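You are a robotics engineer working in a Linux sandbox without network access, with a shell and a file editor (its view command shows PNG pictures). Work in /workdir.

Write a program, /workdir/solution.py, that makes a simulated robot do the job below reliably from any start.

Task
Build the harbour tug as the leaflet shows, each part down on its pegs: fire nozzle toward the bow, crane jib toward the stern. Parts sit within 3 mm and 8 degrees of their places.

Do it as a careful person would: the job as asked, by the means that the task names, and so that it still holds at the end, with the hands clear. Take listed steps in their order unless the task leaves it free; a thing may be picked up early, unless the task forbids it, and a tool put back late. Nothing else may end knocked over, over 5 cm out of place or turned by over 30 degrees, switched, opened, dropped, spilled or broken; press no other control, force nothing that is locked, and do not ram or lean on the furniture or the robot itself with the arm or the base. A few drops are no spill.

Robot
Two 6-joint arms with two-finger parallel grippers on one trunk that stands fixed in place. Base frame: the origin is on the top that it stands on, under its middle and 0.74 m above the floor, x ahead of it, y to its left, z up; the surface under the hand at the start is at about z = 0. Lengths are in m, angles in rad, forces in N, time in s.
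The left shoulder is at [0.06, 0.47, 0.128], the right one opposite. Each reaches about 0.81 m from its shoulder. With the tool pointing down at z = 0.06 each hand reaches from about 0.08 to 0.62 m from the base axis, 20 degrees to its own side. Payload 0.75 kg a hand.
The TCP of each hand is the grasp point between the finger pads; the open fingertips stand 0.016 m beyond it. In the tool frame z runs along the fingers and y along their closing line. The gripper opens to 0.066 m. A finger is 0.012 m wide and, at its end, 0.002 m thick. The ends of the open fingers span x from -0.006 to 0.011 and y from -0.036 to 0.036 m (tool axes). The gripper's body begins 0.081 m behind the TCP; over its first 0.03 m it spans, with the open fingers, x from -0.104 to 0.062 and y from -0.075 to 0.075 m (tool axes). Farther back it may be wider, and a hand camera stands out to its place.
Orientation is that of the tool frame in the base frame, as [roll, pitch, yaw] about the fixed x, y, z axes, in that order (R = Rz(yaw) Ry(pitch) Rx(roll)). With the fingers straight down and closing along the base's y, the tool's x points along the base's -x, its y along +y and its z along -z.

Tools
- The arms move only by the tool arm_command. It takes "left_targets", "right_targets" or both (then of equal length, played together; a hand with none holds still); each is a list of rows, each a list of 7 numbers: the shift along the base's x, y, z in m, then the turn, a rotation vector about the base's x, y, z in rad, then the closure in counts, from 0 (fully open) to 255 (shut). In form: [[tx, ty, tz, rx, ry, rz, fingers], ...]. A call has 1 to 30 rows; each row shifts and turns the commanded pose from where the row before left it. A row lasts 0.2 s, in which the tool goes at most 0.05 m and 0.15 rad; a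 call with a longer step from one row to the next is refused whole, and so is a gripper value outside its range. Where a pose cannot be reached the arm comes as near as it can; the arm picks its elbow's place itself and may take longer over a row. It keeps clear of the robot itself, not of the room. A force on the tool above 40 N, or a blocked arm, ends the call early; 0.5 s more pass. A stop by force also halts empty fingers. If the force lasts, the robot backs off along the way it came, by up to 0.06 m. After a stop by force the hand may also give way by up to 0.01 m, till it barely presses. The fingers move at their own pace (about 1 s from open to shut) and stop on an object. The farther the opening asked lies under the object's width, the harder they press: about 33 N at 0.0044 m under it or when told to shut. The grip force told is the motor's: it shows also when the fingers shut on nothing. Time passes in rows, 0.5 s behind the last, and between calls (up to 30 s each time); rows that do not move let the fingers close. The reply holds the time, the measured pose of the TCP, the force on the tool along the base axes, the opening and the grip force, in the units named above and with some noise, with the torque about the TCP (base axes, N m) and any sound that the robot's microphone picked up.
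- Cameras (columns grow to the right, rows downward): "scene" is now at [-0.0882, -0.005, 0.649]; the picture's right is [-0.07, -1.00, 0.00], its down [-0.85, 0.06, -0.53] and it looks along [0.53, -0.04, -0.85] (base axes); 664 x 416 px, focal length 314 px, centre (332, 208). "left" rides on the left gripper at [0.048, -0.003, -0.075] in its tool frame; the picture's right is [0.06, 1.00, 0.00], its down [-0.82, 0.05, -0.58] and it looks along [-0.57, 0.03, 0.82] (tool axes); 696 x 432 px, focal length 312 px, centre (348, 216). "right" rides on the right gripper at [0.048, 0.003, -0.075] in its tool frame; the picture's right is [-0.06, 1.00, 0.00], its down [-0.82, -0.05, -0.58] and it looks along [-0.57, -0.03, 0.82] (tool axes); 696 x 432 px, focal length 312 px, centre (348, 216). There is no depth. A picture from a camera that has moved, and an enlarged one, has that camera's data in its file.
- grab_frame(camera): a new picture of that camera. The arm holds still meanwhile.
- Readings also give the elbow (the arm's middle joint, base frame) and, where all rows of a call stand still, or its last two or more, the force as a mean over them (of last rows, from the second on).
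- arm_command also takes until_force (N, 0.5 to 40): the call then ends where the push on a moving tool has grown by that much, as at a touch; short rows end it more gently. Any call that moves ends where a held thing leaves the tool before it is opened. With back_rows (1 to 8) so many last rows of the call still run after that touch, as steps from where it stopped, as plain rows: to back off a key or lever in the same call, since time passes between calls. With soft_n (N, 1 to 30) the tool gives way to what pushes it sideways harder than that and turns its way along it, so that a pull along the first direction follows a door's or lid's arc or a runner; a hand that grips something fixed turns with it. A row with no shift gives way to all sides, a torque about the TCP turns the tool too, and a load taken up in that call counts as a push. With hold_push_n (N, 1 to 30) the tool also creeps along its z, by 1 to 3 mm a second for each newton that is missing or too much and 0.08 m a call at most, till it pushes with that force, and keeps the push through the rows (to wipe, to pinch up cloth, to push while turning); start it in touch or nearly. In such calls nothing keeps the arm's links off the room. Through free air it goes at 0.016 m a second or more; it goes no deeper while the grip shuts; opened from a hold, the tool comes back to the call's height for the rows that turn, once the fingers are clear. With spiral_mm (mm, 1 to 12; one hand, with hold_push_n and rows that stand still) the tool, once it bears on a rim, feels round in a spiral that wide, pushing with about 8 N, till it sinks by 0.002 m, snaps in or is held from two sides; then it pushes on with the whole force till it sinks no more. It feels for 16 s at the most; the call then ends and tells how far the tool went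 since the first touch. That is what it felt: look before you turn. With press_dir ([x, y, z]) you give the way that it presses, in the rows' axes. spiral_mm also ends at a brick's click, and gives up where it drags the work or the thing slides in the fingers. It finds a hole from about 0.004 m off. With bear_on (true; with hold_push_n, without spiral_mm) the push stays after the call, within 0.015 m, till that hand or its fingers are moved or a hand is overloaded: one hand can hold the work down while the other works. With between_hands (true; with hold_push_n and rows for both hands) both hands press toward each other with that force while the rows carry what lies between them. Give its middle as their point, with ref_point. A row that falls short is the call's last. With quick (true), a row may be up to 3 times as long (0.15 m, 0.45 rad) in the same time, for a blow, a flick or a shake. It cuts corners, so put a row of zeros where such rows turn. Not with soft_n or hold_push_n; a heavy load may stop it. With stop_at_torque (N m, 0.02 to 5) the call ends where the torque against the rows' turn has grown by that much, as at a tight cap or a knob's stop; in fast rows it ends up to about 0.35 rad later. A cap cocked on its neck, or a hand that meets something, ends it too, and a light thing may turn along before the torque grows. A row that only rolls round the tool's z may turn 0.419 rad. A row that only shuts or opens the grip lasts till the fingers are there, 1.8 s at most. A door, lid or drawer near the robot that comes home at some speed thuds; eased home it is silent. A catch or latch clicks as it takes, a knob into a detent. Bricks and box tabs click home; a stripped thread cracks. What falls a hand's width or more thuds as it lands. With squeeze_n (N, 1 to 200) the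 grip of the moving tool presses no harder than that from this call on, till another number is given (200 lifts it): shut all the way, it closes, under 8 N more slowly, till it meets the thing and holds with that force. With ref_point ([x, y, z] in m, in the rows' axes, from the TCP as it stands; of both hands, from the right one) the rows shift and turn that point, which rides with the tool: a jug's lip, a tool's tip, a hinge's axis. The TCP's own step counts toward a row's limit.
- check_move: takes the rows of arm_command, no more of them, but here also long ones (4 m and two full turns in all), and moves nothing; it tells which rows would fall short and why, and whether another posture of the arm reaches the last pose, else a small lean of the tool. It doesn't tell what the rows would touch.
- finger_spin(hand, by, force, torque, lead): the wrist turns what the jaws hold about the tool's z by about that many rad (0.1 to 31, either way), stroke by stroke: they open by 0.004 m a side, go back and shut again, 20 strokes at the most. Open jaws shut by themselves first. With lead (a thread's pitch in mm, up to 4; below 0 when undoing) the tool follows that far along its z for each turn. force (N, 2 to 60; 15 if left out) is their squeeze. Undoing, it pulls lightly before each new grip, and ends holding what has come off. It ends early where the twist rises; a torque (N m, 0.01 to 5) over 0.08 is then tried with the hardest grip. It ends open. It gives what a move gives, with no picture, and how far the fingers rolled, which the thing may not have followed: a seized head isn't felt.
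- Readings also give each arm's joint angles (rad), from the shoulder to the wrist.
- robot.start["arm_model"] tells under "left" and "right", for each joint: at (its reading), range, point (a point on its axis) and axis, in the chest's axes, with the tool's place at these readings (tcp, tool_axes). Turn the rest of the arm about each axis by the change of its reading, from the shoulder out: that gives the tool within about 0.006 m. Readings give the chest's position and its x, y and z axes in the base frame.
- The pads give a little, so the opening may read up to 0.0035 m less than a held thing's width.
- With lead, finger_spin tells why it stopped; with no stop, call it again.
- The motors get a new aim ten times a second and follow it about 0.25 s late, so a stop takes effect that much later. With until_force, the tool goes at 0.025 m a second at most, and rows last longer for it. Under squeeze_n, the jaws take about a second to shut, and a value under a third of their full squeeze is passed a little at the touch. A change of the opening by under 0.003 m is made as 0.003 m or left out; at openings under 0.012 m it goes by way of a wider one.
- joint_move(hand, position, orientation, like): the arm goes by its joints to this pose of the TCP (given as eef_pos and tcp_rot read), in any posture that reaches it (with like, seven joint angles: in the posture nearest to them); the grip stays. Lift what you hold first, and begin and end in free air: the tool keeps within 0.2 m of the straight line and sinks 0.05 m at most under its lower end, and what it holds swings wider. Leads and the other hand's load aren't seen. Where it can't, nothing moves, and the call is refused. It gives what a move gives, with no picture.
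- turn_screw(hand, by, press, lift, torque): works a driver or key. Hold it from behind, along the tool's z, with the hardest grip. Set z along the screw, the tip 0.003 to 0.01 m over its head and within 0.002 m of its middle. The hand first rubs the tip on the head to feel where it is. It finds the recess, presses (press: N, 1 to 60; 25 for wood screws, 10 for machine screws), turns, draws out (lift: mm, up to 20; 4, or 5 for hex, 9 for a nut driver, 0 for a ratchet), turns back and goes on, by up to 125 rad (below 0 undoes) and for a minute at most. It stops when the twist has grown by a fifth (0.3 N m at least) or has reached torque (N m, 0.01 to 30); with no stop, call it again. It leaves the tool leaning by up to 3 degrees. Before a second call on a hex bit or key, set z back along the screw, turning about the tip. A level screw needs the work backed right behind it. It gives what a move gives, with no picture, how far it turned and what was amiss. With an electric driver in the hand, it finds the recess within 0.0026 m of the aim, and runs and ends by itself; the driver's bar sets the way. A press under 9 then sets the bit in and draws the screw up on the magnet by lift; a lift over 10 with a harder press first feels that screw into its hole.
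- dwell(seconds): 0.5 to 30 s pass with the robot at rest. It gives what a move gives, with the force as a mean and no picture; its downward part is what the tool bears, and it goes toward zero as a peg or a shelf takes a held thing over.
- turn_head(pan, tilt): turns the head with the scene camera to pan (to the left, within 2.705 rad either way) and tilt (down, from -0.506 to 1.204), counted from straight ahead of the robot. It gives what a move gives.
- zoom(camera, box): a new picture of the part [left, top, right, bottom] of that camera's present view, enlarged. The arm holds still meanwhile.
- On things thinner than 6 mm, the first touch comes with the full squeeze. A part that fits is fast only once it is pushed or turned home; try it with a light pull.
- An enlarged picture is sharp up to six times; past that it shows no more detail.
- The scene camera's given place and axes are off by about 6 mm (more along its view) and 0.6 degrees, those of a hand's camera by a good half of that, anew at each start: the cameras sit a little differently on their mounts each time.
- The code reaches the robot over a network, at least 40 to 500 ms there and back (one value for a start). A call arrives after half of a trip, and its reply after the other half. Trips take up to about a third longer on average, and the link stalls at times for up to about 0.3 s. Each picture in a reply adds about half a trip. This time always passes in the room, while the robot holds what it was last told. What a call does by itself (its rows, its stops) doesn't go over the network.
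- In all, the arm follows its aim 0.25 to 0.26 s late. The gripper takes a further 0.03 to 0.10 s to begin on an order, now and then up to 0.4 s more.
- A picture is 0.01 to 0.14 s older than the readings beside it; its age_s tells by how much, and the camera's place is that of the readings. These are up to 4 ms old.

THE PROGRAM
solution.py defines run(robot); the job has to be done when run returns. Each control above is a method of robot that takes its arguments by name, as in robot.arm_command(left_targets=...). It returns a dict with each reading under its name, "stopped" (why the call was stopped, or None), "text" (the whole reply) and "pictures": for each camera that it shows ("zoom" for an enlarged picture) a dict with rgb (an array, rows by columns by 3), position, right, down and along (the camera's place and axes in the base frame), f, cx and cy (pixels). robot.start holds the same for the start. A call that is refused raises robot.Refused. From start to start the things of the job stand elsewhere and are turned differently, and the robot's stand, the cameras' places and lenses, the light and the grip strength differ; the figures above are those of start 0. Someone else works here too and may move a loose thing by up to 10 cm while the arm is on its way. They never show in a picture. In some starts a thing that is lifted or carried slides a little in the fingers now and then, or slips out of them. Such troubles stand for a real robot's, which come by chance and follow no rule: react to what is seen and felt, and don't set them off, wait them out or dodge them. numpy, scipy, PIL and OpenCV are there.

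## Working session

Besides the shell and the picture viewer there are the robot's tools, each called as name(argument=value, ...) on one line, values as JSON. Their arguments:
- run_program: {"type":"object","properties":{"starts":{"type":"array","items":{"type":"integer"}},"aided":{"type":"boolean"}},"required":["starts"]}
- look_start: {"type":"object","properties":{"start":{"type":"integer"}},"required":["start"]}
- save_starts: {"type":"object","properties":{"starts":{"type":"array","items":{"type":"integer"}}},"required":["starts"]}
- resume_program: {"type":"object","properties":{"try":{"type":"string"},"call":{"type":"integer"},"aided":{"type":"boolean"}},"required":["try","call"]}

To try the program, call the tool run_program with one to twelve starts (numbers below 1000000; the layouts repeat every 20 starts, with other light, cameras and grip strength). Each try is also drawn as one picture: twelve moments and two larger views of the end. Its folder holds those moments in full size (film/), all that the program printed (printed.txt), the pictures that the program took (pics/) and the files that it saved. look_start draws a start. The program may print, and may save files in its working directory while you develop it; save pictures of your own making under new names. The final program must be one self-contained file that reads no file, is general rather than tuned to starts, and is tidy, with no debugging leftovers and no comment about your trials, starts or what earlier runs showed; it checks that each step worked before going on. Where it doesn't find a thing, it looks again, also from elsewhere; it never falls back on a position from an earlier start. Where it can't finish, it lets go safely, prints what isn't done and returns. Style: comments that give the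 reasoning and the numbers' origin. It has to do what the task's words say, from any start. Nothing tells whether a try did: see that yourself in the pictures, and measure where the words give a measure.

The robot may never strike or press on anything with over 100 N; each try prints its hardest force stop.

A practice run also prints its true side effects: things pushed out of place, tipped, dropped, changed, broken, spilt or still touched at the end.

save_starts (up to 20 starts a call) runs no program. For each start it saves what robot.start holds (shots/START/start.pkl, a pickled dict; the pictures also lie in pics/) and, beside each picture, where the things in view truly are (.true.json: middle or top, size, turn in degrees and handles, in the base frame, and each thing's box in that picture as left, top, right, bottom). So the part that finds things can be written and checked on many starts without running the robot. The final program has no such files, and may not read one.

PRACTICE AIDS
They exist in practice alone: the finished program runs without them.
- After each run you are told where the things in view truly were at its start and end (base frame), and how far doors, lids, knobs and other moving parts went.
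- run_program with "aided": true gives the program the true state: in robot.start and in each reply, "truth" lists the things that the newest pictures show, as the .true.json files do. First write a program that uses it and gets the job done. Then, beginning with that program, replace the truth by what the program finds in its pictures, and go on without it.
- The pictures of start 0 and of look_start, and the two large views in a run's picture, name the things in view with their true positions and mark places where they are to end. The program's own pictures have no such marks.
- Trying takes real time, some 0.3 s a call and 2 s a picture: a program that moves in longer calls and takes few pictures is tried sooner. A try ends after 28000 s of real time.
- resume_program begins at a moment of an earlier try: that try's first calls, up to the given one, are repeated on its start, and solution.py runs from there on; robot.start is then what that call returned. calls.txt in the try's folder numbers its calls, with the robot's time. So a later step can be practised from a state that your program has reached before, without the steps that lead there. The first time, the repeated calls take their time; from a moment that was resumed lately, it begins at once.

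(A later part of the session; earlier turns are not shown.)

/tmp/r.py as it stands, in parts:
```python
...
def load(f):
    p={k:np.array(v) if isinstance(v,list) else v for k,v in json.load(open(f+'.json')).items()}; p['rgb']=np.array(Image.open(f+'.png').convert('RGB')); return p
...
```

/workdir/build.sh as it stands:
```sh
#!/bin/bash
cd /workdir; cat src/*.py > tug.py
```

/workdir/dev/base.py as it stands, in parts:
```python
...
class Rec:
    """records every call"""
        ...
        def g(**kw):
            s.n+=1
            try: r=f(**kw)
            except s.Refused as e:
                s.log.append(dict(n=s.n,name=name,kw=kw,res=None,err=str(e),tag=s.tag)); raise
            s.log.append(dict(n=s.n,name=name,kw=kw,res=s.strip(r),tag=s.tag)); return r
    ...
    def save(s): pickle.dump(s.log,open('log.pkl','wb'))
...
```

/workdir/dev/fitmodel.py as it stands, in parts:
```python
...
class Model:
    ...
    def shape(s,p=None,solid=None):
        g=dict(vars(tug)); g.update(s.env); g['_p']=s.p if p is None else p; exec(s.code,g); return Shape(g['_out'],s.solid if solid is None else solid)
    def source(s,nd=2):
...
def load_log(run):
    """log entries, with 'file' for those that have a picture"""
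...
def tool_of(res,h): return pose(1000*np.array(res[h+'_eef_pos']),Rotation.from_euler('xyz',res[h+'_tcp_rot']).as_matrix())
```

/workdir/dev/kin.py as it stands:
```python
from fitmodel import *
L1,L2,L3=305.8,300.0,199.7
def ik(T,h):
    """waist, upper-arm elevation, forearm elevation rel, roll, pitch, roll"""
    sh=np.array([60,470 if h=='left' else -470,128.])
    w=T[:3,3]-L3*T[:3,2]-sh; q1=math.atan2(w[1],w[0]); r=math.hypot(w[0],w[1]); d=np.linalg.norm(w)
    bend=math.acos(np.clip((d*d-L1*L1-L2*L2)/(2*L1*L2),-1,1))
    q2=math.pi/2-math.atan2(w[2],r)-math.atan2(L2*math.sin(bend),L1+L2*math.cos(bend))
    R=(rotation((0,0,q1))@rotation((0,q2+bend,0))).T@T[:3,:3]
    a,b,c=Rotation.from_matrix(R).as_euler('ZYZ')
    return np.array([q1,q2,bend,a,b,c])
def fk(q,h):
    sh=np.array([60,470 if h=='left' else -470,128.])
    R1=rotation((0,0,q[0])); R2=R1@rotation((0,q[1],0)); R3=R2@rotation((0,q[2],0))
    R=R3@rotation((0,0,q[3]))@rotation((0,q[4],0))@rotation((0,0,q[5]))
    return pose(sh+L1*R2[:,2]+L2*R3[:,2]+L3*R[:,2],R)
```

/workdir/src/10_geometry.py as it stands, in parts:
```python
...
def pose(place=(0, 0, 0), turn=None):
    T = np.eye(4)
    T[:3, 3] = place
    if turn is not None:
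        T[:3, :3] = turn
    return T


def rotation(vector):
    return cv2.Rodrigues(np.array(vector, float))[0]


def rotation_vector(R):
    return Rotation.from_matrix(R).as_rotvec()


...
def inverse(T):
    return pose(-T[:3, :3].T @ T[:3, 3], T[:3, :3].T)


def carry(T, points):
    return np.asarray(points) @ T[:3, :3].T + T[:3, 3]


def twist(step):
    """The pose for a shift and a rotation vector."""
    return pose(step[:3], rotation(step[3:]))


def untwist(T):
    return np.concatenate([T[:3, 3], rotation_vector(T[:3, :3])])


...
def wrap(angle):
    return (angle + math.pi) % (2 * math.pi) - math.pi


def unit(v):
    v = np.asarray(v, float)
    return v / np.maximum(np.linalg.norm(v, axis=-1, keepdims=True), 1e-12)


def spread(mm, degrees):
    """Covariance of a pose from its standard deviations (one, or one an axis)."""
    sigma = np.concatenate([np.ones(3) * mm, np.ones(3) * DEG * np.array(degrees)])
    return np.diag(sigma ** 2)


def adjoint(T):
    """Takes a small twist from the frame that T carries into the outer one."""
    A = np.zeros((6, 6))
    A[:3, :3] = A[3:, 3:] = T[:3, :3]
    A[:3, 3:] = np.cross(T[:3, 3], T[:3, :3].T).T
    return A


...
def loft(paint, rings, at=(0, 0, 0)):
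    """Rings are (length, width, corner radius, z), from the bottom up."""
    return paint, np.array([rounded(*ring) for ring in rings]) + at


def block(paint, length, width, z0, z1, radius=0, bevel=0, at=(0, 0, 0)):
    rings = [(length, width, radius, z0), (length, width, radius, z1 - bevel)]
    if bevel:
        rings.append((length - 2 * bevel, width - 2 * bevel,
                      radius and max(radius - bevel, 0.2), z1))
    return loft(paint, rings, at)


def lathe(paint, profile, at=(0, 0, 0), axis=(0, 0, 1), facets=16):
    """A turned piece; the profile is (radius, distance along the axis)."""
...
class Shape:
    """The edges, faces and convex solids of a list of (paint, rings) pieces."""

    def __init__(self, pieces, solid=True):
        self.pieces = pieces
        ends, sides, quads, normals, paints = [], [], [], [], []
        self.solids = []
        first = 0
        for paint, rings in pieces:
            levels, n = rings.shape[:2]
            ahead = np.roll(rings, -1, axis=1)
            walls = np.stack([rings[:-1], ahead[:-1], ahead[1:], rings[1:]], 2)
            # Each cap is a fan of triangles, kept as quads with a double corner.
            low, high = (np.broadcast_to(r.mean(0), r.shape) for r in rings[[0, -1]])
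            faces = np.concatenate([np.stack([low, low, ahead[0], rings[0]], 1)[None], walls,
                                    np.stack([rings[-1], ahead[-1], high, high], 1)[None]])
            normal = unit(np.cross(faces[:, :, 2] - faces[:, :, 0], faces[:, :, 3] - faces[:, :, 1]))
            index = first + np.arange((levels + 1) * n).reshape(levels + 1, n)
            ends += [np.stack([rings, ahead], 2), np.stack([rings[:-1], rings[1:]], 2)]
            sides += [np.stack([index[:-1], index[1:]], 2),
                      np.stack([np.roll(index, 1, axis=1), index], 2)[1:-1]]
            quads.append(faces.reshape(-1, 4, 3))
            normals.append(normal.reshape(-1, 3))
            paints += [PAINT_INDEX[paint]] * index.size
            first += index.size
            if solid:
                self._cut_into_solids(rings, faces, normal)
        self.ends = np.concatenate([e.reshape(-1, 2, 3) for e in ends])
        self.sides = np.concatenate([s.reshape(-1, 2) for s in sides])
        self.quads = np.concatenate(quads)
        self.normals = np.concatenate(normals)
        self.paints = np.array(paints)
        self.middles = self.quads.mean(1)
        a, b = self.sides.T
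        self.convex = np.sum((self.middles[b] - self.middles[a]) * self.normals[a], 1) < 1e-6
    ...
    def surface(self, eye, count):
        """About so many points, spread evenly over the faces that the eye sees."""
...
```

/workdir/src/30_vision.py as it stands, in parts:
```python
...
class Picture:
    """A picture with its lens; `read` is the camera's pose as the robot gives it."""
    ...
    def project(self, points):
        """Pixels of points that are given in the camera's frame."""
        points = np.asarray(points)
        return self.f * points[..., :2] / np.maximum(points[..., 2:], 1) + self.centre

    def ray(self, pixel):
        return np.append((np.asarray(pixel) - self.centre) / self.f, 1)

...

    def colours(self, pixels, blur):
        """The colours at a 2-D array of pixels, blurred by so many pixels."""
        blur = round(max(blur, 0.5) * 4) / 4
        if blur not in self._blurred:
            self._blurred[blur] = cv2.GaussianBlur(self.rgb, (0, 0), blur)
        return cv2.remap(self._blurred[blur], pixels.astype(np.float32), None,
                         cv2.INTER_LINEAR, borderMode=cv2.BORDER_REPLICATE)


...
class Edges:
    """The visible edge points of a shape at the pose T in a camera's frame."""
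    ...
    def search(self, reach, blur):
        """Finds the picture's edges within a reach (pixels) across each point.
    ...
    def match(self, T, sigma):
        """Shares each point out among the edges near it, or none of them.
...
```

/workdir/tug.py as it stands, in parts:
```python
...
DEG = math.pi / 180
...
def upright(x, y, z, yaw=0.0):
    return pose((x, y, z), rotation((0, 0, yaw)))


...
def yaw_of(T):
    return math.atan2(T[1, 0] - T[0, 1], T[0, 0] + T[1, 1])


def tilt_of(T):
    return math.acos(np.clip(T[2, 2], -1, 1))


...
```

View /tmp/a.png

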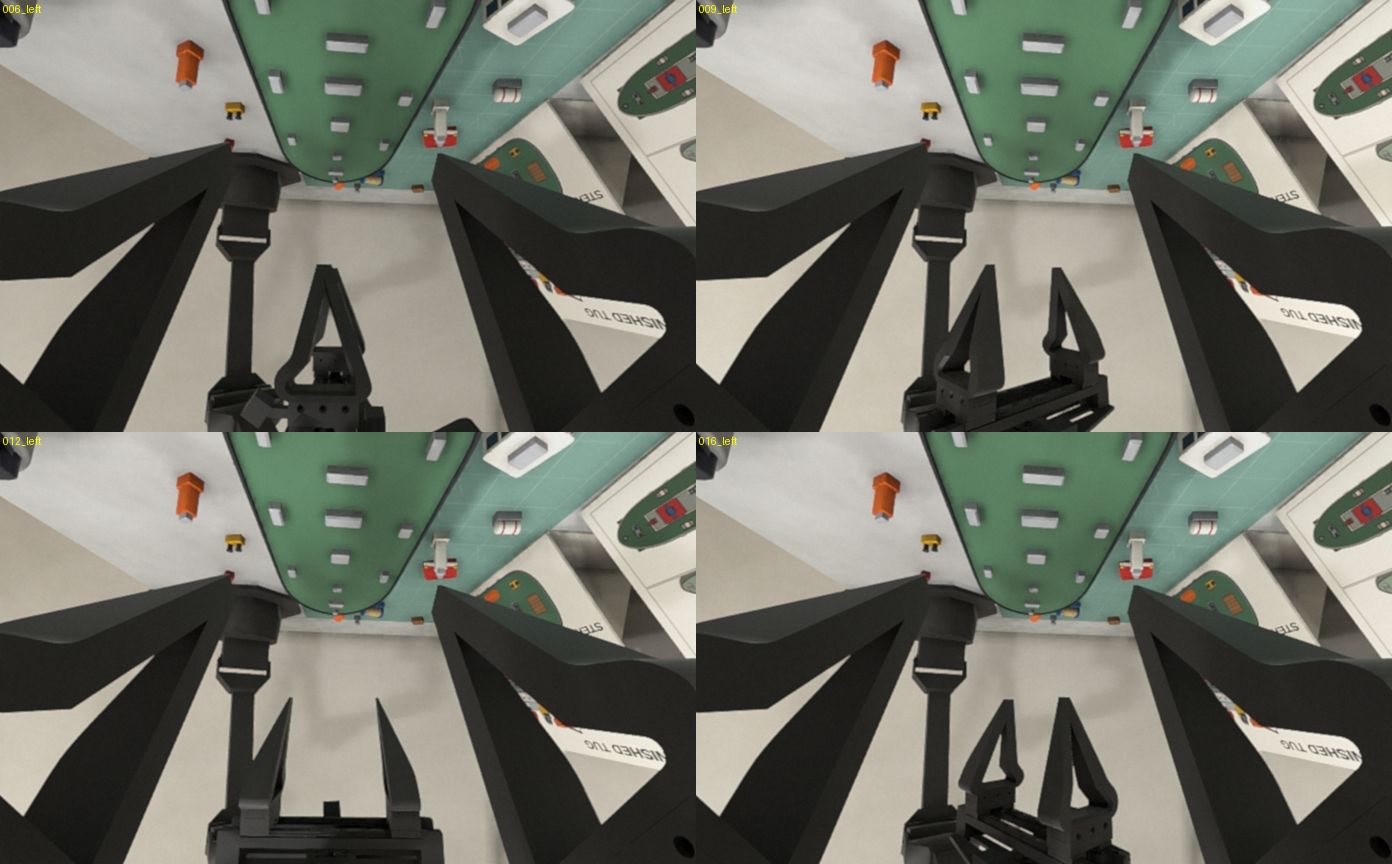

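```bash
cd /workdir && cat > src/25_kit.py <<'EOF'
# --------------------------------------------------------------------------
# The kit, as measured in close-up pictures. Each part's origin is the middle
# of its underside, and its x points to the bow once it is built in.
# --------------------------------------------------------------------------

PEG_HEIGHT = 7
DECK_HEIGHT = 66
BOTH = (1, -1)


def foot(paint, length, width, height=10):
    return block(paint, length, width, 0, height, 2, 0.6)


def peg(length, width, x=0, y=0, z=0):
    return block("peg", length, width, 0, PEG_HEIGHT, bevel=1.3, at=(x, y, z))


def hull_ring(inset, z):
    """The deck's border: two superelliptic ends joined by straight sides."""
    a = np.linspace(0, math.pi / 2, 17)
    c, s = np.cos(a).clip(min=0), np.sin(a)
    bow = np.c_[49.2 + (140.8 - inset) * c ** 0.829, (66.1 - inset) * s ** 1.143]
    stern = np.c_[-128.7 - (61.3 - inset) * c ** 0.747, (66.1 - inset) * s ** 0.747]
    port = np.vstack([bow, stern[::-1]])
    ring = np.vstack([port, port[-2:0:-1] * (1, -1)])
    return np.c_[ring, np.full(len(ring), z)]


HULL_PEGS = [peg(12, 18, -158), peg(7, 24, -114), peg(12, 26, -70), peg(11, 9, -60, 48),
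             peg(19, 8, -70, -48), peg(16, 16, -10), peg(10, 10, 70), peg(9, 20, 130),
             *[peg(13, 6, -140, 44 * s) for s in BOTH], *[peg(16, 7, 30, 48 * s) for s in BOTH],
             lathe("peg", [(4, 0), (4, 5.7), (2.7, 7)], (168, 0, 0))]
RAIL = ("black", np.array([hull_ring(0, -2), hull_ring(0, 0.4), hull_ring(3.5, 0.4), hull_ring(3.5, 0)]))
HULL = Shape(HULL_PEGS + [RAIL], solids=len(HULL_PEGS))

SHAPES = {name: Shape(pieces) for name, pieces in {
    "bollard": [
        foot("yellow", 22, 13),
        *[lathe("black", [(3.2, 9.5), (3.2, 17.6), (4.2, 18.6), (4.2, 19)], (6 * s, 0, 0)) for s in BOTH]],
    "deck hatch": [
        foot("brown", 26, 32, 12),
        *[block("black", 21, 0.6, 11, 12.05, at=(0, y, 0)) for y in (-9, -3, 3, 9)]],
    "towing post": [
        foot("black", 15, 38),
        *[lathe("black", [(4.5, 9.5), (4.5, 27)], (0, 11 * s, 0)) for s in BOTH],
        lathe("black", [(3, -19), (3, 19)], (0, 0, 20), (0, 1, 0))],
    "towing winch": [
        foot("blue", 28, 44),
        *[lathe("blue", [(12, 17), (12, 21)], (0, 0, 18), (0, s, 0)) for s in BOTH],
        lathe("tan", [(8.6, -17), (8.6, 17)], (0, 0, 18), (0, 1, 0))],
    "capstan": [
        lathe("grey", [(7.5, 0), (7.5, 11), (6, 12.1), (4.5, 15), (4.7, 18), (7, 20), (5, 22)])],
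    "anchor windlass": [
        foot("grey", 18, 36), block("grey", 14, 10, 9.5, 22.5, 2, 0.8),
        *[lathe("black", [(6, 5), (4, 9), (4, 13), (6, 17)], (0, 0, 16), (0, s, 0)) for s in BOTH]],
    "crane post": [
        foot("orange", 20, 16), block("orange", 16, 13, 9.5, 36, 3), peg(10, 7, z=36)],
    "lifeboat": [
        foot("grey", 30, 15),
        loft("orange", [(33, 10.5, 4, 9.5), (46, 19, 9, 18), (32, 10, 4, 23)])],
    "life raft": [
        foot("grey", 26, 14),
        lathe("white", [(3.8, -13), (6.5, -11), (6.5, 11), (3.8, 13)], (0, 0, 15), (1, 0, 0)),
        *[lathe("red", [(6.6, -1), (6.6, 1)], (6 * s, 0, 15), (1, 0, 0)) for s in BOTH]],
    "deckhouse": [
        block("white", 130, 52, 0, 26, 5, 0.6), block("roofing", 120, 44, 25, 26.2),
        peg(22, 12, 10, 0, 26), peg(8, 6, 54, 0, 26), *[peg(10, 6, -50, 15 * s, 26) for s in BOTH],
        block("brown", 11.3, 52.3, 1.5, 22, at=(-44.4, 0, 0)),
        *[lathe("glass", [(3.2, -26.15), (3.2, 26.15)], (x, 0, 16), (0, 1, 0)) for x in (-20, 0, 20, 40)]],
    "crane jib": [
        foot("orange", 28, 15, 14),
        lathe("orange", [(3.5, 0), (2.2, 40.3)], (-11, 0, 9.3), (-1, 0, 0.32), facets=6),
        block("black", 2, 2, 14, 21, at=(-48.3, 0, 0))],
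    "wheelhouse": [
        block("white", 42, 40, 0, 25, 3, 0.6), peg(20, 14, z=25),
        *[block("glass", 9.4, 40.3, 11.7, 22, at=(11.5 * k, 0, 0)) for k in (-1, 0, 1)],
        *[block("glass", 42.3, 9.4, 11.7, 22, at=(0, 11.5 * k, 0)) for k in (-1, 0, 1)]],
    "fire nozzle": [
        foot("red", 15, 14, 12), lathe("red", [(4, 11), (4, 19), (2, 21)]),
        lathe("red", [(2.7, 0), (2.7, 10.8), (1.6, 17.8)], (0, 0, 18), (1, 0, 0.4))],
    "smoke stack": [
        block("yellow", 20, 15, 0, 26, 5), block("black", 20, 15, 26, 35, 5, 1.1),
        *[lathe("grey", [(2.6, 34), (2.6, 40)], (4 * s, 0, 0)) for s in BOTH]],
    "roof": [block("red", 50, 46, 0, 10, 5, 0.6), peg(10, 7, z=10)],
    "mast": [
        foot("white", 18, 18, 11), loft("white", [(13, 13, 2, 10.5), (12, 12, 2, 44)]), peg(6, 9, z=44),
        block("white", 3, 38, 36.3, 39), *[block("yellow", 3, 3, 39, 42, at=(0, 17 * s, 0)) for s in BOTH]],
    "radar": [foot("blue", 14, 16, 11), block("blue", 6, 38, 11.5, 16, 1, 0.5)],
}.items()}

# The leaflet's steps 2 to 7: the part, what it stands on, and where on that.
LEAFLET = [
    ("bollard", "hull", (-140, 44, 0)), ("bollard", "hull", (-140, -44, 0)),
    ("deck hatch", "hull", (-158, 0, 0)), ("towing post", "hull", (-114, 0, 0)),
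    ("towing winch", "hull", (-70, 0, 0)),
    ("capstan", "hull", (168, 0, 0)), ("anchor windlass", "hull", (130, 0, 0)),
    ("crane post", "hull", (-60, 48, 0)), ("lifeboat", "hull", (-70, -48, 0)),
    ("life raft", "hull", (30, 48, 0)), ("life raft", "hull", (30, -48, 0)),
    ("deckhouse", "hull", (30, 0, 0)), ("crane jib", "crane post", (0, 0, 36)),
    ("wheelhouse", "deckhouse", (10, 0, 26)), ("fire nozzle", "deckhouse", (54, 0, 26)),
    ("smoke stack", "deckhouse", (-50, 15, 26)), ("smoke stack", "deckhouse", (-50, -15, 26)),
    ("roof", "wheelhouse", (0, 0, 25)), ("mast", "roof", (0, 0, 10)), ("radar", "mast", (0, 0, 44))]

# These have a front and a back; the others look the same after a half turn.
ONE_WAY = {"deckhouse", "crane jib", "fire nozzle"}

TIP_REACH = 16    # from the TCP to the fingertips
TIP_X = 4         # the tips' middle lies this far to the camera's side


def fingers(gap, wide=False):
    """The last 46 mm of both fingers, in the tool's frame."""
    sections = [(-19.2, 16.4, 4.5, 22.5, TIP_REACH - 46), (-2.5, 7.5, -0.13, 1.42, TIP_REACH)]
    shape = Shape([("finger", np.array([
        [[x + 1.5, s * (gap / 2 + y), z] for x, y in ((x1, y1), (x0, y1), (x0, y0), (x1, y0))[::s]]
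        for x0, x1, y0, y1, z in sections])) for s in BOTH])
    # The real fingers go on where this model is cut off: no edge shows there.
    cut = shape.ends[:, :, 2].max(1) < TIP_REACH - 45
    shape.sharp &= ~cut
    shape.convex &= ~cut
    return shape


EOF
python3 - <<'EOF'
import re
p='/workdir/src/10_geometry.py'; s=open(p).read()
s=s.replace('''    """The edges, faces and convex solids of a list of (paint, rings) pieces."""

    def __init__(self, pieces, solid=True):''','''    """The edges, faces and convex solids of a list of (paint, rings) pieces.

    With `solids`, only so many of the first pieces hide what is behind them.
    """

    def __init__(self, pieces, solids=None):''')
s=s.replace("for paint, rings in pieces:\n            levels","for number, (paint, rings) in enumerate(pieces):\n            levels")
s=s.replace("            if solid:\n","            if solids is None or number < solids:\n")
open(p,'w').write(s)
p='/workdir/dev/fitmodel.py'; s=open(p).read()
s=s.replace("return Shape(g['_out'],s.solid if solid is None else solid)","return Shape(g['_out'],None if (s.solid if solid is None else solid) else 0)")
open(p,'w').write(s)
EOF
cat dev/fit3.py dev/fit4.py; ./build.sh; python3 -c "import time;t=time.time();import tug;print(time.time()-t)"
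```

```text
from fitmodel import *
L=load_log('006')
FM=Model(open('finger.txt').read(),env={'gap':65.9}); FS=FM.shape()
M=Model(open('hull0.txt').read().strip()); sh=M.shape()
W=upright(249,-117,66,-92*DEG)
views=[];last=None
for i,e in enumerate(L[1:],1):
    if e['res'] and 'right_eef_pos' in e['res']: last=e['res']
    if e['name']=='grab_frame' and e['tag'] and e['tag'][0] in('hull','step'):
        h=e['kw']['camera']; pics=[loadpic(e['file'])]
        if e['tag'][0]=='hull': pics.append(loadpic(L[i+1]['file']))
        T0=inverse(pics[0].read)@W; cov=[(FS,inverse(pics[0].read)@tool_of(last,h)@pose((2.4,0,1.5)))]
        T=T0
        if len(Edges(sh,T,pics[0],2,cov).points)<150: continue
        s,T,_=coarse(sh,T0,pics[0],20,np.array([-3,-2,-1,0,1,2,3])*DEG,px=1.0,covers=cov)
        views.append(dict(pics=pics,T=T,T0=T,Tread=T0,cov=spread(8,3),covers=cov,tag=e['tag'],last=last,hand=h,n=e['n']))
        if e['tag'][0]=='step' and len(views)>1 and views[-2]['tag'][0]=='step': pass
bundle(M,views,sigmas=(3,2,1.5,1,0.7),free=False,step=1.0)
V=[v for v in views if v['tag'][0]=='hull']
bundle(M,V,sigmas=(0.7,0.5,0.3,0.2,0.15,0.1),step=0.7)
print(M.source())
bundle(M,views,sigmas=(0.5,0.3,0.2,0.1),free=False,step=1.0)
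print([round(v['q'],2) for v in views])
open('hull1.txt','w').write(M.source())
for v in views: v['files']=[p.file for p in v.pop('pics')]; v['tool']=v.pop('covers')[0][1]
pickle.dump(views,open('views3.pkl','wb'))
from fitmodel import *
FS=Model(open('finger.txt').read(),env={'gap':65.9}).shape()
M=Model(open('hull2.txt').read().strip(),solid=False)
V=[v for v in pickle.load(open('views3.pkl','rb')) if v['tag'][0]=='hull' and v['q']>0.45]
for v in V: v['pics']=[loadpic(f) for f in v['files']]; v['covers']=[(FS,v['tool'])]; v['T0']=v['T']; v['cov']=spread(0.05,0.02)
M.p0=M.p.copy(); 
bundle(M,V,sigmas=(0.6,0.5,0.5,0.4,0.3,0.3,0.2,0.15),step=1.5,psig=5)
print(M.source(3).split('@')[1][:140]); open('hull3.txt','w').write(M.source(3))
sh=M.shape(); sheet([overlay(sh,V[i]['T'],V[i]['pics'][k],covers=V[i]['covers'],step=1.5) for i,k in [(5,0),(15,1),(1,1),(27,1)]],2,'/tmp/a.png')
0.30298709869384766
```

```bash
cd /workdir && cat > src/35_fit.py <<'EOF'
def edge_maps(picture, shrink):
    """For each of 12 directions, how clearly an edge crosses it at each pixel."""
    image = cv2.resize(cv2.GaussianBlur(picture.rgb, (0, 0), 0.7 / shrink), None,
                       fx=shrink, fy=shrink, interpolation=cv2.INTER_AREA)
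    gx, gy = (cv2.Sobel(image, cv2.CV_32F, *d) / 8 for d in ((1, 0), (0, 1)))
    level = (image.mean(2) + 40) ** 2
    xx, xy, yy = ((a * b).sum(2) / level for a, b in ((gx, gx), (gx, gy), (gy, gy)))
    rise = [np.sqrt((xx * c * c + 2 * xy * c * s + yy * s * s).clip(min=0))
            for c, s in ((math.cos(a), math.sin(a)) for a in np.arange(12) * math.pi / 12)]
    steps = [3 * (rise[k] - rise[k - 6]).clip(min=0) for k in range(12)]
    return [g * g / (g * g + 0.2 ** 2) for g in steps]


def slide(shape, picture, poses, reach, grain, covers=()):
    """Slides the outline at each pose over the picture, up to a reach (mm).

    The grain (mm) is the step of that search. Gives (score, pose), best first.
    """
    middle = carry(poses[0], shape.middle)
    shrink = min(1.0, max(middle[2], 50) / picture.f / grain)
    half = int(reach * shrink * picture.f / max(middle[2], 50)) + 1
    maps = [np.pad(m, half + 1) for m in edge_maps(picture, shrink)]
    found = []
    for T in poses:
        edges = Edges(shape, T, picture, max(1.0, shape.radius / 40), covers)
        if len(edges.points) < 10:
            continue
        cells = np.round((edges.pixels + 0.5) * shrink + 0.5).astype(int)
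        ways = np.round(np.arctan2(*edges.out.T[::-1]) * 12 / math.pi).astype(int) % 12
        score = sum(maps[k][v:v + 2 * half + 1, u:u + 2 * half + 1]
                    for (u, v), k in zip(cells, ways)) / (len(cells) + 20)
        shift = (np.array(np.unravel_index(score.argmax(), score.shape))[::-1] - half) / shrink
        was = picture.project(carry(T, edges.points.mean(0)))
        swing = np.cross(unit(picture.ray(was)), unit(picture.ray(was + shift)))
        found.append((float(score.max()), pose(turn=rotation(swing)) @ T))
    return sorted(found, key=lambda item: -item[0])


class Fit:
    """A shape's pose in a camera's frame, refined on the edges in its pictures.

    `guess` and `doubt` (a covariance in the shape's frame) are what is known
    beforehand. The search begins at `start`, taken to be good to `rough` mm.
    `quality` is the share of the outline that has an edge under it.
    """

    FINEST = 0.12   # mm; the models are about that true
    RUN = 5.0       # mm of edge that count as one measurement

    def __init__(self, shape, pictures, guess, doubt, covers=(), start=None, rough=1.0):
        self.shape, self.pictures, self.covers = shape, pictures, covers
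        self.T = guess if start is None else start
        step = min(1.0, max(0.5, shape.radius / 50))
        trust = np.linalg.inv(doubt)
        rounds = max(2, math.ceil(math.log(rough / self.FINEST) / math.log(1.8)) + 1)
        for sigma in np.geomspace(rough, self.FINEST, rounds):
            views = []
            for picture in pictures:
                edges = Edges(shape, self.T, picture, step * max(1, sigma), covers)
                if len(edges.points) >= 8:
                    width = max(sigma * np.median(edges.scale), 0.5)
                    edges.search(3 * width + 1, np.clip(0.4 * width, 0.6, 3))
                    views.append((edges, width))
            for _ in range(4):
                normal = trust.copy()
                pull = -trust @ untwist(inverse(guess) @ self.T)
                weights = [np.zeros(0)]
                for edges, width in views:
                    miss, weight = edges.match(self.T, width)
                    weights.append(weight)
                    slopes = edges.slopes(self.T)
                    # While the search is rough, it must be free to follow the edges.
                    weight = weight * step / self.RUN / width ** 2 * sigma / self.FINEST
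                    normal += slopes.T @ (slopes * weight[:, None])
                    pull += slopes.T @ (weight * miss)
                self.T = self.T @ twist(np.linalg.solve(normal, pull))
        weights = np.concatenate(weights)
        self.doubt = np.linalg.inv(normal)
        self.length = len(weights) * step / len(pictures)
        self.quality = weights.sum() / (len(weights) + 10)


EOF
cat > src/40_arm.py <<'EOF'
# --------------------------------------------------------------------------
# The arms.
# --------------------------------------------------------------------------

DOWN = np.diag([-1.0, 1.0, -1.0, 1.0])
UPPER_ARM, FOREARM, HAND = 305.8, 300.0, 199.7    # from robot.start["arm_model"]
FULL_GAP = 65.9


class Arm:
    """One arm, moved by poses in the true frame, with its hand camera."""

    # The opening in mm at these closures.
    CLOSURES = (255, 200, 160, 120, 80, 40, 0)
    GAPS = (0, 14, 25, 35.1, 44.9, 56.2, FULL_GAP)

    def __init__(self, robot, side):
        self.robot, self.side = robot, side
        self.sign = 1 if side == "left" else -1
        self.shoulder = np.array([60.0, 470.0 * self.sign, 128.0])
        self.take(robot.start)
        self.lens = inverse(self.forward(self.joints)) @ Picture(robot.start["pictures"][side]).read
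        self.mount = self.lens
        self.errors = np.zeros(12)
        self.aim = self.forward(self.joints)
        self.closure = 0
        self.way = np.zeros(6)
        # How far a joint's command leads it at rest, after moving down and
        # after moving up: friction, measured in free air and learned further.
        self.lead = np.array([[-3, -12, -9, -2, -4, -4], [3, 12, 9, 2, 5, 4]]) * 1e-3

    def take(self, reply):
        """Takes this arm's readings from a reply."""
        turn = Rotation.from_euler("xyz", reply[self.side + "_tcp_rot"]).as_matrix()
        self.joints = self.solve(pose(1000 * np.array(reply[self.side + "_eef_pos"]), turn))
        self.gap = 1000 * reply[self.side + "_opening"]
        self.stopped = reply["stopped"]

    def forward(self, q):
        """The tool's pose at waist, shoulder, elbow, forearm, wrist and roll angles."""
        upper = rotation((0, 0, q[0])) @ rotation((0, q[1], 0))
        fore = upper @ rotation((0, q[2], 0))
        hand = fore @ rotation((0, 0, q[3])) @ rotation((0, q[4], 0)) @ rotation((0, 0, q[5]))
        return pose(self.shoulder + UPPER_ARM * upper[:, 2] + FOREARM * fore[:, 2] + HAND * hand[:, 2], hand)

    def solve(self, T):
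        """The joint angles for a pose, elbow up; a bend of 0 means out of reach."""
        wrist = T[:3, 3] - HAND * T[:3, 2] - self.shoulder
        waist = math.atan2(wrist[1], wrist[0])
        bend = math.acos(np.clip((wrist @ wrist - UPPER_ARM ** 2 - FOREARM ** 2) / (2 * UPPER_ARM * FOREARM), -1, 1))
        lean = (math.atan2(math.hypot(*wrist[:2]), wrist[2])
                - math.atan2(FOREARM * math.sin(bend), UPPER_ARM + FOREARM * math.cos(bend)))
        R = (rotation((0, 0, waist)) @ rotation((0, lean + bend, 0))).T @ T[:3, :3]
        return np.array([waist, lean, bend, math.atan2(R[1, 2], R[0, 2]),
                         math.acos(np.clip(R[2, 2], -1, 1)), math.atan2(R[2, 1], -R[2, 0])])

    def true_pose(self, joints, errors=None):
        """Where the tool truly is: each joint reads off by a constant, and so does the tool."""
        errors = self.errors if errors is None else errors
        return self.forward(joints + errors[:6]) @ twist(errors[6:])

    def joints_for(self, T):
        return self.solve(T @ inverse(twist(self.errors[6:]))) - self.errors[:6]

    @property
    def tool(self):
        return self.true_pose(self.joints)

    @property
    def camera(self):
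        return self.tool @ self.mount

    def reaches(self, T):
        """Whether the pose lies well within the joints' ranges."""
        q = self.joints_for(T)
        return 0.4 < q[2] < 2.75 and abs(q[0]) < 2.7 and abs(q[3]) < 1.3 and 0.3 < q[4] < 2.13 and abs(q[5]) < 2.95

    def sag(self, q):
        """How far the command must lead the joints to bear the arm's weight."""
        return np.array([0, -0.011 * math.sin(q[1]) - 0.009 * math.sin(q[1] + q[2]),
                         -0.0075 * math.sin(q[1] + q[2]), 0, 0, 0])

    def path(self, start, goal, pace):
        """Joint angles along a way that swings round the shoulder, a pace (mm) apart."""
        a, b = (self.forward(q)[:3, 3] - self.shoulder for q in (start, goal))
        swing = wrap(math.atan2(b[1], b[0]) - math.atan2(a[1], a[0]))
        count = max(1, math.ceil(max(np.linalg.norm(b - a) / pace, abs(swing) * 400 / pace,
                                     np.abs(goal - start)[3:].max() / 0.13)))
        steps = []
        for share in np.arange(1, count) / count:
            T = self.forward(start + share * (goal - start))
            radius = (1 - share) * math.hypot(*a[:2]) + share * math.hypot(*b[:2])
            angle = math.atan2(a[1], a[0]) + share * swing
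            T[:3, 3] = self.shoulder + (radius * math.cos(angle), radius * math.sin(angle), a[2] + share * (b[2] - a[2]))
            steps.append(self.solve(T))
        return steps + [goal]

    def move(self, *poses, pace=35, gap=None, touch=False):
        """Moves through the poses; with `touch`, the last may lie beyond a surface."""
        if gap is not None:
            self.closure = round(np.interp(gap, self.GAPS, self.CLOSURES))
        q, aims = self.joints, []
        travel = np.zeros(6)
        for T in poses:
            for step in self.path(q, self.joints_for(T), pace):
                change = step - q
                moving = np.abs(change) > 3e-4
                self.way = np.where(moving, np.sign(change), self.way)
                travel = np.where(travel * change > 0, travel + change, change)
                lead = np.where(self.way > 0, self.lead[1], self.lead[0])
                aims.append(self.forward(step + self.sag(step) + lead))
                q = step
        self.send(aims)
        if not touch and not self.stopped:
            seen = self.solve(self.aim) - self.joints - self.sag(self.joints)
            for j in np.flatnonzero((np.abs(travel) > 0.004) & (np.abs(seen) < 0.04)):
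                self.lead[int(travel[j] > 0), j] += 0.25 * (seen[j] - self.lead[int(travel[j] > 0), j])

    def send(self, aims, rest=2):
        """Sends the rows that lead through these commanded poses, then rests."""
        rows = []
        for T in aims:
            step = np.append((T[:3, 3] - self.aim[:3, 3]) / 1000, rotation_vector(T[:3, :3] @ self.aim[:3, :3].T))
            parts = math.ceil(max(np.linalg.norm(step[:3]) / 0.049, np.linalg.norm(step[3:]) / 0.149, 1))
            rows += [(step / parts).tolist() + [self.closure]] * parts
            self.aim = T
        rows += [[0.0] * 6 + [self.closure]] * rest
        for first in range(0, len(rows), 30):
            self.take(self.robot.arm_command(**{self.side + "_targets": rows[first:first + 30]}))
            if self.stopped:
                return self.anchor(self.forward(self.joints + self.sag(self.joints)))

    def anchor(self, aim):
        """Sets the commanded pose outright, where it isn't known."""
        stopped, q = self.stopped, self.solve(aim)
        self.take(self.robot.joint_move(
            hand=self.side, position=(aim[:3, 3] / 1000).tolist(),
            orientation=Rotation.from_matrix(aim[:3, :3]).as_euler("xyz").tolist(),
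            like=[-self.sign * q[0], q[1] - 0.197, 0, q[2] + 0.197, q[3], q[4], q[5]]))
        self.aim, self.stopped = aim, stopped

    def grip(self, gap):
        self.closure = round(np.interp(gap, self.GAPS, self.CLOSURES))
        self.send([], rest=3)

    def shoot(self, points=None, border=1.15):
        """A picture, enlarged to the points (true frame) if there are any.

        Its camera's place is finer than the joints' readings, so it replaces them.
        """
        if points is None:
            data = self.robot.grab_frame(camera=self.side)["pictures"][self.side]
        else:
            box = self.wide.box_round(carry(inverse(self.camera), points), border)
            data = self.robot.zoom(camera=self.side, box=box)["pictures"]["zoom"]
        picture = Picture(data)
        self.joints = self.solve(picture.read @ inverse(self.lens))
        return picture

    def own_fingers(self):
        return fingers(self.gap), inverse(self.mount)

    def find_fingers(self):
        """Finds where the camera truly sits from the open fingers in its picture."""
        self.wide = self.shoot()
        shape, guess = self.own_fingers()
        tips = carry(self.tool, shape.corners[shape.corners[:, 2] > 0])
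        pictures = [self.wide, self.shoot(tips, 1.7)]
        # The camera is off by about 3 mm and 0.3 degrees.
        shift = adjoint(self.mount)
        start = slide(shape, self.wide, [guess], 11, 0.4)[0][1]
        fit = Fit(shape, pictures, guess, shift @ spread(3, 0.3) @ shift.T, start=start, rough=2.0)
        self.mount = inverse(fit.T)
        return fit


EOF
python3 - <<'EOF'
p='/workdir/src/30_vision.py'; s=open(p).read()
s=s.replace('''    def colours(self, pixels, blur):''','''    def box_round(self, points, border):
        """A box of this picture's shape round the points; zooms are sharp up to six times."""
        pixels = self.project(points).clip(0, self.size) + 0.5
        low, high = pixels.min(0), pixels.max(0)
        half = self.size / 2 * np.clip(border * np.max((high - low) / self.size), 1 / 6, 1)
        middle = np.clip((low + high) / 2, half, self.size - half)
        return np.concatenate([middle - half, middle + half]).tolist()

    def colours(self, pixels, blur):''')
open(p,'w').write(s)
EOF
./build.sh; cat > dev/t1.py <<'EOF'
from kin import *
L=load_log('006')
class R: pass
r=R(); r.start=pickle.load(open('/workdir/shots/6/start.pkl','rb'))
A={h:Arm(r,h) for h in ('left','right')}
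for h,a in A.items(): print(a.joints.round(3), r.start[h+'_joint angles'])
# sag fit from joint_move results
X=[]
for run in ('005','006'):
  L=pickle.load(open(glob.glob(f'/workdir/runs/{run}*')[0]+'/log.pkl','rb'))
  prev=L[0]['res']
  for e in L[1:]:
    if e['res'] and 'left_eef_pos' in e['res']:
        if e['name']=='joint_move':
            h=e['kw']['hand']; a=A[h]
            qc=a.solve(pose(1000*np.array(e['kw']['position']),Rotation.from_euler('xyz',e['kw']['orientation']).as_matrix())); q=a.solve(tool_of(e['res'],h)); q0=a.solve(tool_of(prev,h))
            X.append((q,qc-q,q-q0))
        prev=e['res']
q,l,d=(np.array(x) for x in zip(*X))
for j in range(6):
    k=(np.abs(d[:,j])>0.02)&(np.abs(l[:,j])<0.06)
    F=np.c_[np.sin(q[:,1]),np.sin(q[:,1]+q[:,2]),np.sin(q[:,1]+q[:,2]+q[:,4]),d[:,j]>0,d[:,j]<0][k]
    if k.sum()<6: continue
    c=np.linalg.lstsq(F,l[k,j],rcond=None)[0]; print(j,k.sum(),(c*1000).round(1),(np.std(F@c-l[k,j])*1000).round(2))
EOF
cd dev && python3 t1.py
```

```text
[-0.     0.153  1.2    0.002  1.803  0.004] [0.002, -0.042, 0.0, 1.395, -0.002, 1.805, -0.003]
[ 0.124  0.076  1.266 -0.002  1.813  0.124] [0.124, -0.12, 0.0, 1.461, -0.002, 1.813, 0.122]
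0 128 [-0.4  5.6 -1.4 -3.5 -7.4] 2.29
1 115 [ -5.8   4.6 549.5   4.2 -12.1] 2.34
2 117 [ -2.3 -13.   -5.7  13.7  -3.6] 3.53
4 107 [  1.4  18.   -3.6 -13.9 -21. ] 3.29
5 145 [ -0.7  15.8  -7.3  -9.8 -20.3] 3.4
```

```bash
cd /workdir && cat > src/45_gauge.py <<'EOF'
class Head:
    """The scene camera."""

    def __init__(self, robot):
        self.robot = robot
        self.wide = Picture(robot.start["pictures"]["scene"])
        self.errors = np.zeros(6)

    @property
    def camera(self):
        return self.wide.read @ twist(self.errors)

    def turn(self, pan, tilt):
        self.robot.turn_head(pan=pan, tilt=tilt)
        self.shoot()

    def shoot(self, points=None, border=1.15):
        if points is None:
            self.wide = Picture(self.robot.grab_frame(camera="scene")["pictures"]["scene"])
            return self.wide
        box = self.wide.box_round(carry(inverse(self.camera), points), border)
        return Picture(self.robot.zoom(camera="scene", box=box)["pictures"]["zoom"])


class Gauge:
    """A Kalman filter that uses the hull as a gauge for both arms and the head.

    Each sight of the hull tells where it stands and how far the joints and
    cameras read off.
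    """

    def __init__(self, left, right, head):
        self.state = np.zeros(34)
        left.errors, right.errors, head.errors, self.place = np.split(self.state, [12, 24, 30])
        self.place[2] = DECK_HEIGHT
        arm = [1.2 * DEG] * 3 + [2.5 * DEG] * 3 + [1.0] * 3 + [0.3 * DEG] * 3
        self.doubt = np.diag(np.array(arm + arm + [5, 5, 8] + [0.6 * DEG] * 3 + [0, 0, 0.1, 0]) ** 2)

    @property
    def hull(self):
        return upright(*self.place)

    def loosen(self, mm, degrees):
        """Allows for the hull having been pushed about this much."""
        for k, sigma in ((30, mm), (31, mm), (33, degrees * DEG)):
            self.doubt[k, k] += sigma ** 2

    def expect(self, eye):
        """The hull's pose in a camera's frame, its covariance and its slopes to the state."""
        guess = inverse(eye.camera) @ self.hull
        slopes = np.zeros((6, len(self.state)))
        for k in range(len(self.state)):
            self.state[k] += 1e-4
            slopes[:, k] = untwist(inverse(guess) @ inverse(eye.camera) @ self.hull) / 1e-4
            self.state[k] -= 1e-4
        # What constant errors don't explain of a camera's place.
        shift = adjoint(inverse(guess))
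        return guess, slopes @ self.doubt @ slopes.T + shift @ spread(0.3, 0.1) @ shift.T, slopes

    def learn(self, expected, fit):
        guess, doubt, slopes = expected
        gain = self.doubt @ slopes.T @ np.linalg.inv(doubt)
        self.state += gain @ untwist(inverse(guess) @ fit.T)
        self.doubt -= gain @ (doubt - fit.doubt) @ gain.T


EOF
./build.sh; cat > dev/exp1.py <<'EOF'
import sys; sys.path[:0]=['/workdir','/workdir/dev']
from tug import *
from base import Rec
np.set_printoptions(suppress=True,precision=2,linewidth=170)
GR={'bollard':(0,13,2.5),'deck hatch':(90,26,3),'towing post':(90,15,2.5),'towing winch':(90,28,2.5),'capstan':(0,15,2.5),'anchor windlass':(90,18,2.5),
'crane post':(0,16,2.5),'lifeboat':(0,19,2.5),'life raft':(0,14,2.5),'deckhouse':(0,52,10),'crane jib':(0,15,3),'wheelhouse':(0,40,8),'fire nozzle':(0,14,3),'smoke stack':(0,15,8),'roof':(0,46,2.5),'mast':(90,18,3),'radar':(90,14,3)}
def tw(T): return untwist(T)/np.r_[1,1,1,DEG,DEG,DEG]
def up(T,h): return pose((0,0,h))@T
def run(robot0):
    robot=Rec(robot0)
    try: go(robot)
    finally: robot.save()
class B:
  def __init__(s,robot):
    s.robot=robot; s.arms=[Arm(robot,h) for h in('left','right')]; s.head=Head(robot); s.g=Gauge(*s.arms,s.head); s.built=[]
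    t=[t for t in robot.start['truth'] if t['name']=='tug hull'][0]
    s.g.place[:]=(1000*t['centre'][0],1000*t['centre'][1],66,t['yaw']*DEG); s.g.loosen(2,1)
    for a in s.arms:
        T=a.tool; a.anchor(up(T,10)); s.park(a); f=a.find_fingers(); print(a.side,'fingers',round(f.quality,2),tw(inverse(a.lens)@a.mount))
    for a in s.arms:
        c=s.g.hull[:3,3]; d=c[:2]-a.shoulder[:2]; R=np.linalg.norm(d); az=math.atan2(d[1],d[0])
        for k,(r,z,roll) in enumerate([(min(R,480)-20,200,0),(min(R-60,400),150,-1.5),(min(R+40,540),130,3.0-0.3),(min(R,520),130,1.4),(min(R-110,400),130,0.1)]):
            T=upright(*(a.shoulder[:2]+r*d/R),z,az-roll)@DOWN
            a.move(T); s.sight(a,reach=25 if k==0 else 12 if k<3 else 5)
        print(a.errors[:6]/DEG,a.errors[6:9],a.errors[9:]/DEG)
        a.move(up(a.tool,80)); s.park(a)
  def park(s,a): a.move(upright(300,470*a.sign,300)@DOWN)
  def covers(s,a,H,held=None):
    return [a.own_fingers()]+[(SHAPES[n],H@T) for n,T in s.built]+([(held[0],inverse(a.mount)@held[1])] if held else [])
  def sight(s,a,reach=0,held=None,pics=None):
    pics=pics or [a.shoot()]; ex=s.g.expect(a); guess,doubt,_=ex; cov=s.covers(a,guess,held)
    st=slide(HULL,pics[0],[guess@upright(0,0,0,y*DEG) for y in (np.arange(-6,7) if reach>20 else (-2,-1,0,1,2) if reach>10 else (0,))],reach,1.0,cov)[0][1] if reach else None
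    f=Fit(HULL,pics,guess,doubt,cov,st,rough=3.0 if reach>10 else 1.0)
    print('  hull q %.2f'%f.quality,tw(inverse(a.camera)@s.g.hull@inverse(f.T)))
    if f.quality>0.4: s.g.learn(ex,f)
    return a.camera@f.T
  def grip_pose(s,name,k=0):
    ang,w,z=GR[name]; return upright(0,0,z+TIP_REACH,ang*DEG+k*math.pi)@DOWN@pose((-TIP_X,0,0))
  def look(s,a,name,W,reach=8,yaws=(0,)):
    sh=SHAPES[name]; pic=a.shoot(carry(W,sh.corners),1.6); g=inverse(a.camera)@W; cov=[a.own_fingers()]
    st=slide(sh,pic,[g@upright(0,0,0,y*DEG) for y in yaws],reach,0.45,cov)[0][1]
    f=Fit(sh,[pic],g,spread((10,10,1),(0.5,0.5,90)),cov,st,1.0); W=a.camera@f.T
    return W,f
  def settle(s,a,T,tol=0.7,n=3):
    for k in range(n):
        a.move(T,pace=15); e=tw(inverse(T)@a.tool)
        if np.abs(e[:3]).max()<tol: break
    return e,k
  def pick(s,a,name,W,k,yaws=(-6,-3,0,3,6)):
    G=s.grip_pose(name,k); T=W@G
    a.move(pose((*a.tool[:2,3],max(a.tool[2,3],200)),a.tool[:3,:3]),pose((*T[:2,3],200),T[:3,:3]),pose((*T[:2,3],80),T[:3,:3]),gap=66)
    W,f=s.look(a,name,W,12,yaws); print(name,'seen q %.2f'%f.quality,W[:3,3],'yaw %.1f tilt %.2f'%(yaw_of(W)/DEG,tilt_of(W)/DEG))
    if len(yaws)>10:
        k=min((0,1),key=lambda k:abs(a.joints_for(W@s.grip_pose(name,k))[5])); G=s.grip_pose(name,k); a.move(pose((*(W@G)[:2,3],80),(W@G)[:3,:3])); W,f=s.look(a,name,W,5)
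    a.move(up(W@G,20),gap=min(66,GR[name][1]+14))
    e,n=s.settle(a,W@G); print('  at grasp',e,n)
    a.grip(0); a.send([],3); H=inverse(a.tool)@W
    a.move(up(W@G,20),pace=10); print('  gap %.1f'%a.gap)
    H0=inverse(G); H0[0,3]=H[0,3]; H0[2,3]=H[2,3]
    H=s.held(a,name,H0); a.move(pose((*a.tool[:2,3],200),a.tool[:3,:3]))
    return W,H,k
  def held(s,a,name,H,pic=None):
    sh=SHAPES[name]; pic=pic or a.shoot(carry(a.tool@H,sh.corners),1.4); g=inverse(a.mount)@H
    f=Fit(sh,[pic],g,spread(1,2),[a.own_fingers()],None,1.0); H1=a.mount@f.T
    print('  held q %.2f'%f.quality,tw(H1@inverse(H))[3:],H1[:3,3]-H[:3,3]); return H1
def go(robot):
    b=B(robot); L,R=b.arms
    truth=robot.start['truth']; P=[(t['name'],upright(1000*t['centre'][0],1000*t['centre'][1],0,t['yaw']*DEG)@pose((-SHAPES[t['name']].middle[0],0,0)),0) for t in truth if t['name'] in SHAPES]
    P+=[(n,upright(*c,0,0),1) for n,c in {'wheelhouse':(381,-32),'mast':(373,-186),'roof':(391,-268),'radar':(51,222),'fire nozzle':(70,-329)}.items()]
    done=set()
    for name,W,unk in P:
        if name in done or name in('towing post','towing winch','deck hatch','anchor windlass','life raft'): continue
        done.add(name); a,o=(L,R) if W[1,3]>0 else (R,L); robot.tag=name
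        k=min((0,1),key=lambda k:abs(a.joints_for(W@b.grip_pose(name,k))[5]))
        W,H,k=b.pick(a,name,W,k,np.arange(0,360 if name=='fire nozzle' else 180,5) if unk else (-6,-3,0,3,6))
        back=a.tool; sg=a.sign
        # show
        a.move(upright(280,150*sg,260,-sg*math.pi/2)@DOWN)
        a.anchor(pose((280,40*sg,260),rotation((0,0,-sg*math.pi/2))@rotation((0,-1.25,0))@DOWN[:3,:3]))
        o.move(upright(280,-150*sg,260,sg*math.pi/2)@DOWN)
        o.anchor(pose((280,-35*sg,225),rotation((0,0,sg*math.pi/2))@rotation((0,-1.25,0))@DOWN[:3,:3]))
        robot.dwell(seconds=0.5); robot.tag=('under',name,a.tool@H,o.camera); o.shoot(carry(a.tool@H,SHAPES[name].corners),1.5); robot.tag=name
        o.anchor(upright(280,-200*sg,280,sg*math.pi/2)@DOWN); b.park(o)
        a.anchor(upright(280,150*sg,260,-sg*math.pi/2)@DOWN)
        a.move(back); H=b.held(a,name,H); T=W@inverse(H); a.move(up(T,20)); a.move(up(T,0.3),pace=10); a.grip(min(66,GR[name][1]+10)); a.send([],2); a.move(up(T,60),up(T,180)); b.park(a)
    print(L.lead*1000,R.lead*1000)
EOF
cat > solution.py <<'EOF'
import sys; sys.path[:0]=['/workdir','/workdir/dev']
from exp1 import run
EOF
```

```text
(no output)
```

run_program(starts=[6], aided=true)

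```text
start 6: the program crashed; ended at 76 s after 45 calls; force stops 0; side effects: tug deckhouse is still touched; picture: runs/007_start6/film.png
truly, at the start (base frame, m): tug hull middle [0.249, -0.117, 0.037], turned -92.0 degrees; deckhouse middle [0.398, 0.092, 0.017], turned -76.0 degrees; towing winch middle [0.313, -0.441, 0.015], turned -110.0 degrees; towing post middle [0.174, 0.135, 0.014], turned -52.0 degrees; deck hatch middle [0.431, -0.543, 0.006], turned -158.0 degrees; anchor windlass middle [0.146, 0.045, 0.012], turned -18.0 degrees; capstan middle [0.289, -0.543, 0.011], turned -8.0 degrees; bollard middle [0.073, 0.05, 0.01], turned 176.0 degrees; bollard middle [0.115, -0.207, 0.01], turned 11.0 degrees; life raft middle [0.422, -0.135, 0.011], turned -177.0 degrees; life raft middle [0.242, 0.197, 0.011], turned 48.0 degrees; lifeboat middle [0.247, -0.506, 0.012], turned 76.0 degrees; crane post middle [0.107, -0.105, 0.022], turned 29.0 degrees; crane jib middle [0.332, 0.205, 0.012], turned -137.0 degrees; smoke stack middle [0.081, 0.345, 0.02], turned 48.0 degrees; smoke stack middle [0.436, -0.395, 0.02], turned 126.0 degrees
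truly, at the end (base frame, m): tug hull middle [0.249, -0.117, 0.037], turned -92.0 degrees; deckhouse middle [0.28, 0.156, 0.25], turned -90.0 degrees; towing winch middle [0.313, -0.441, 0.015], turned -110.0 degrees; towing post middle [0.174, 0.135, 0.014], turned -52.0 degrees; deck hatch middle [0.431, -0.543, 0.006], turned -158.0 degrees; anchor windlass middle [0.146, 0.045, 0.012], turned -18.0 degrees; capstan middle [0.289, -0.543, 0.011], turned -8.0 degrees; bollard middle [0.073, 0.05, 0.01], turned 176.0 degrees; bollard middle [0.115, -0.207, 0.01], turned 11.0 degrees; life raft middle [0.422, -0.135, 0.011], turned -177.0 degrees; life raft middle [0.242, 0.197, 0.011], turned 48.0 degrees; lifeboat middle [0.247, -0.506, 0.012], turned 76.0 degrees; crane post middle [0.107, -0.105, 0.022], turned 29.0 degrees; crane jib middle [0.332, 0.205, 0.012], turned -137.0 degrees; smoke stack middle [0.081, 0.345, 0.02], turned 48.0 degrees; smoke stack middle [0.436, -0.395, 0.02], turned 126.0 degrees
left fingers 0.81 [ 3.84  1.69 -1.72 -0.02  0.28  0.25]
right fingers 0.82 [-0.65  1.76 -0.15 -0.02  0.04 -0.21]
  hull q 0.68 [ 2.35  0.93 -2.3  -0.08 -1.45  0.81]
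  hull q 0.61 [ 0.94 -1.06 -0.49 -0.04  0.01  0.11]
  hull q 0.71 [-1.23 -0.29  0.78  0.17  0.05 -0.03]
  hull q 0.64 [-0.24  0.19  0.43  0.06 -0.    0.11]
  hull q 0.61 [ 0.17 -0.63 -0.88 -0.02 -0.16 -0.06]
[ 0.27 -0.06 -0.01 -0.65 -0.09  1.93] [ 0.01  0.25 -1.51] [0.01 0.04 0.03]
  hull q 0.75 [-4.7  -0.4  -1.15  0.86  2.28 -1.62]
  hull q 0.70 [ 1.76  0.2   0.37  0.05 -0.03 -0.11]
  hull q 0.73 [-0.81  0.17  0.66 -0.22  0.11  0.04]
  hull q 0.73 [ 0.28  0.72  0.45  0.29 -0.09 -0.06]
  hull q 0.68 [ 0.08  0.02 -0.49 -0.07  0.05  0.08]
[-0.63 -0.09  0.23  0.93  0.68 -3.2 ] [-1.21  0.15 -0.47] [-0.05  0.03 -0.05]
deckhouse seen q 0.67 [398.09  92.64   1.07] yaw -75.8 tilt 0.08
  at grasp [-0.04  0.65 -0.7   0.12  0.08 -0.13] 0
  gap 51.1
  held q 0.64 [ 0.12 -0.1   0.02] [ 0.02 -0.02  0.21]
Traceback (most recent call last):
  File "/workdir/dev/exp1.py", line 11, in run
    try: go(robot)
         ~~^^^^^^^
  File "/workdir/dev/exp1.py", line 79, in go
    a.anchor(pose((280,40*sg,260),rotation((0,0,-sg*math.pi/2))@rotation((0,-1.25,0))@DOWN[:3,:3]))
    ~~~~~~~~^^^^^^^^^^^^^^^^^^^^^^^^^^^^^^^^^^^^^^^^^^^^^^^^^^^^^^^^^^^^^^^^^^^^^^^^^^^^^^^^^^^^^^^
  File "/workdir/tug.py", line 712, in anchor
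    self.take(self.robot.joint_move(
              ~~~~~~~~~~~~~~~~~~~~~^
  File "/workdir/dev/base.py", line 24, in g
    try: r=f(**kw)
           ~^^^^^^
Refused: it found no way there; nothing moved
```

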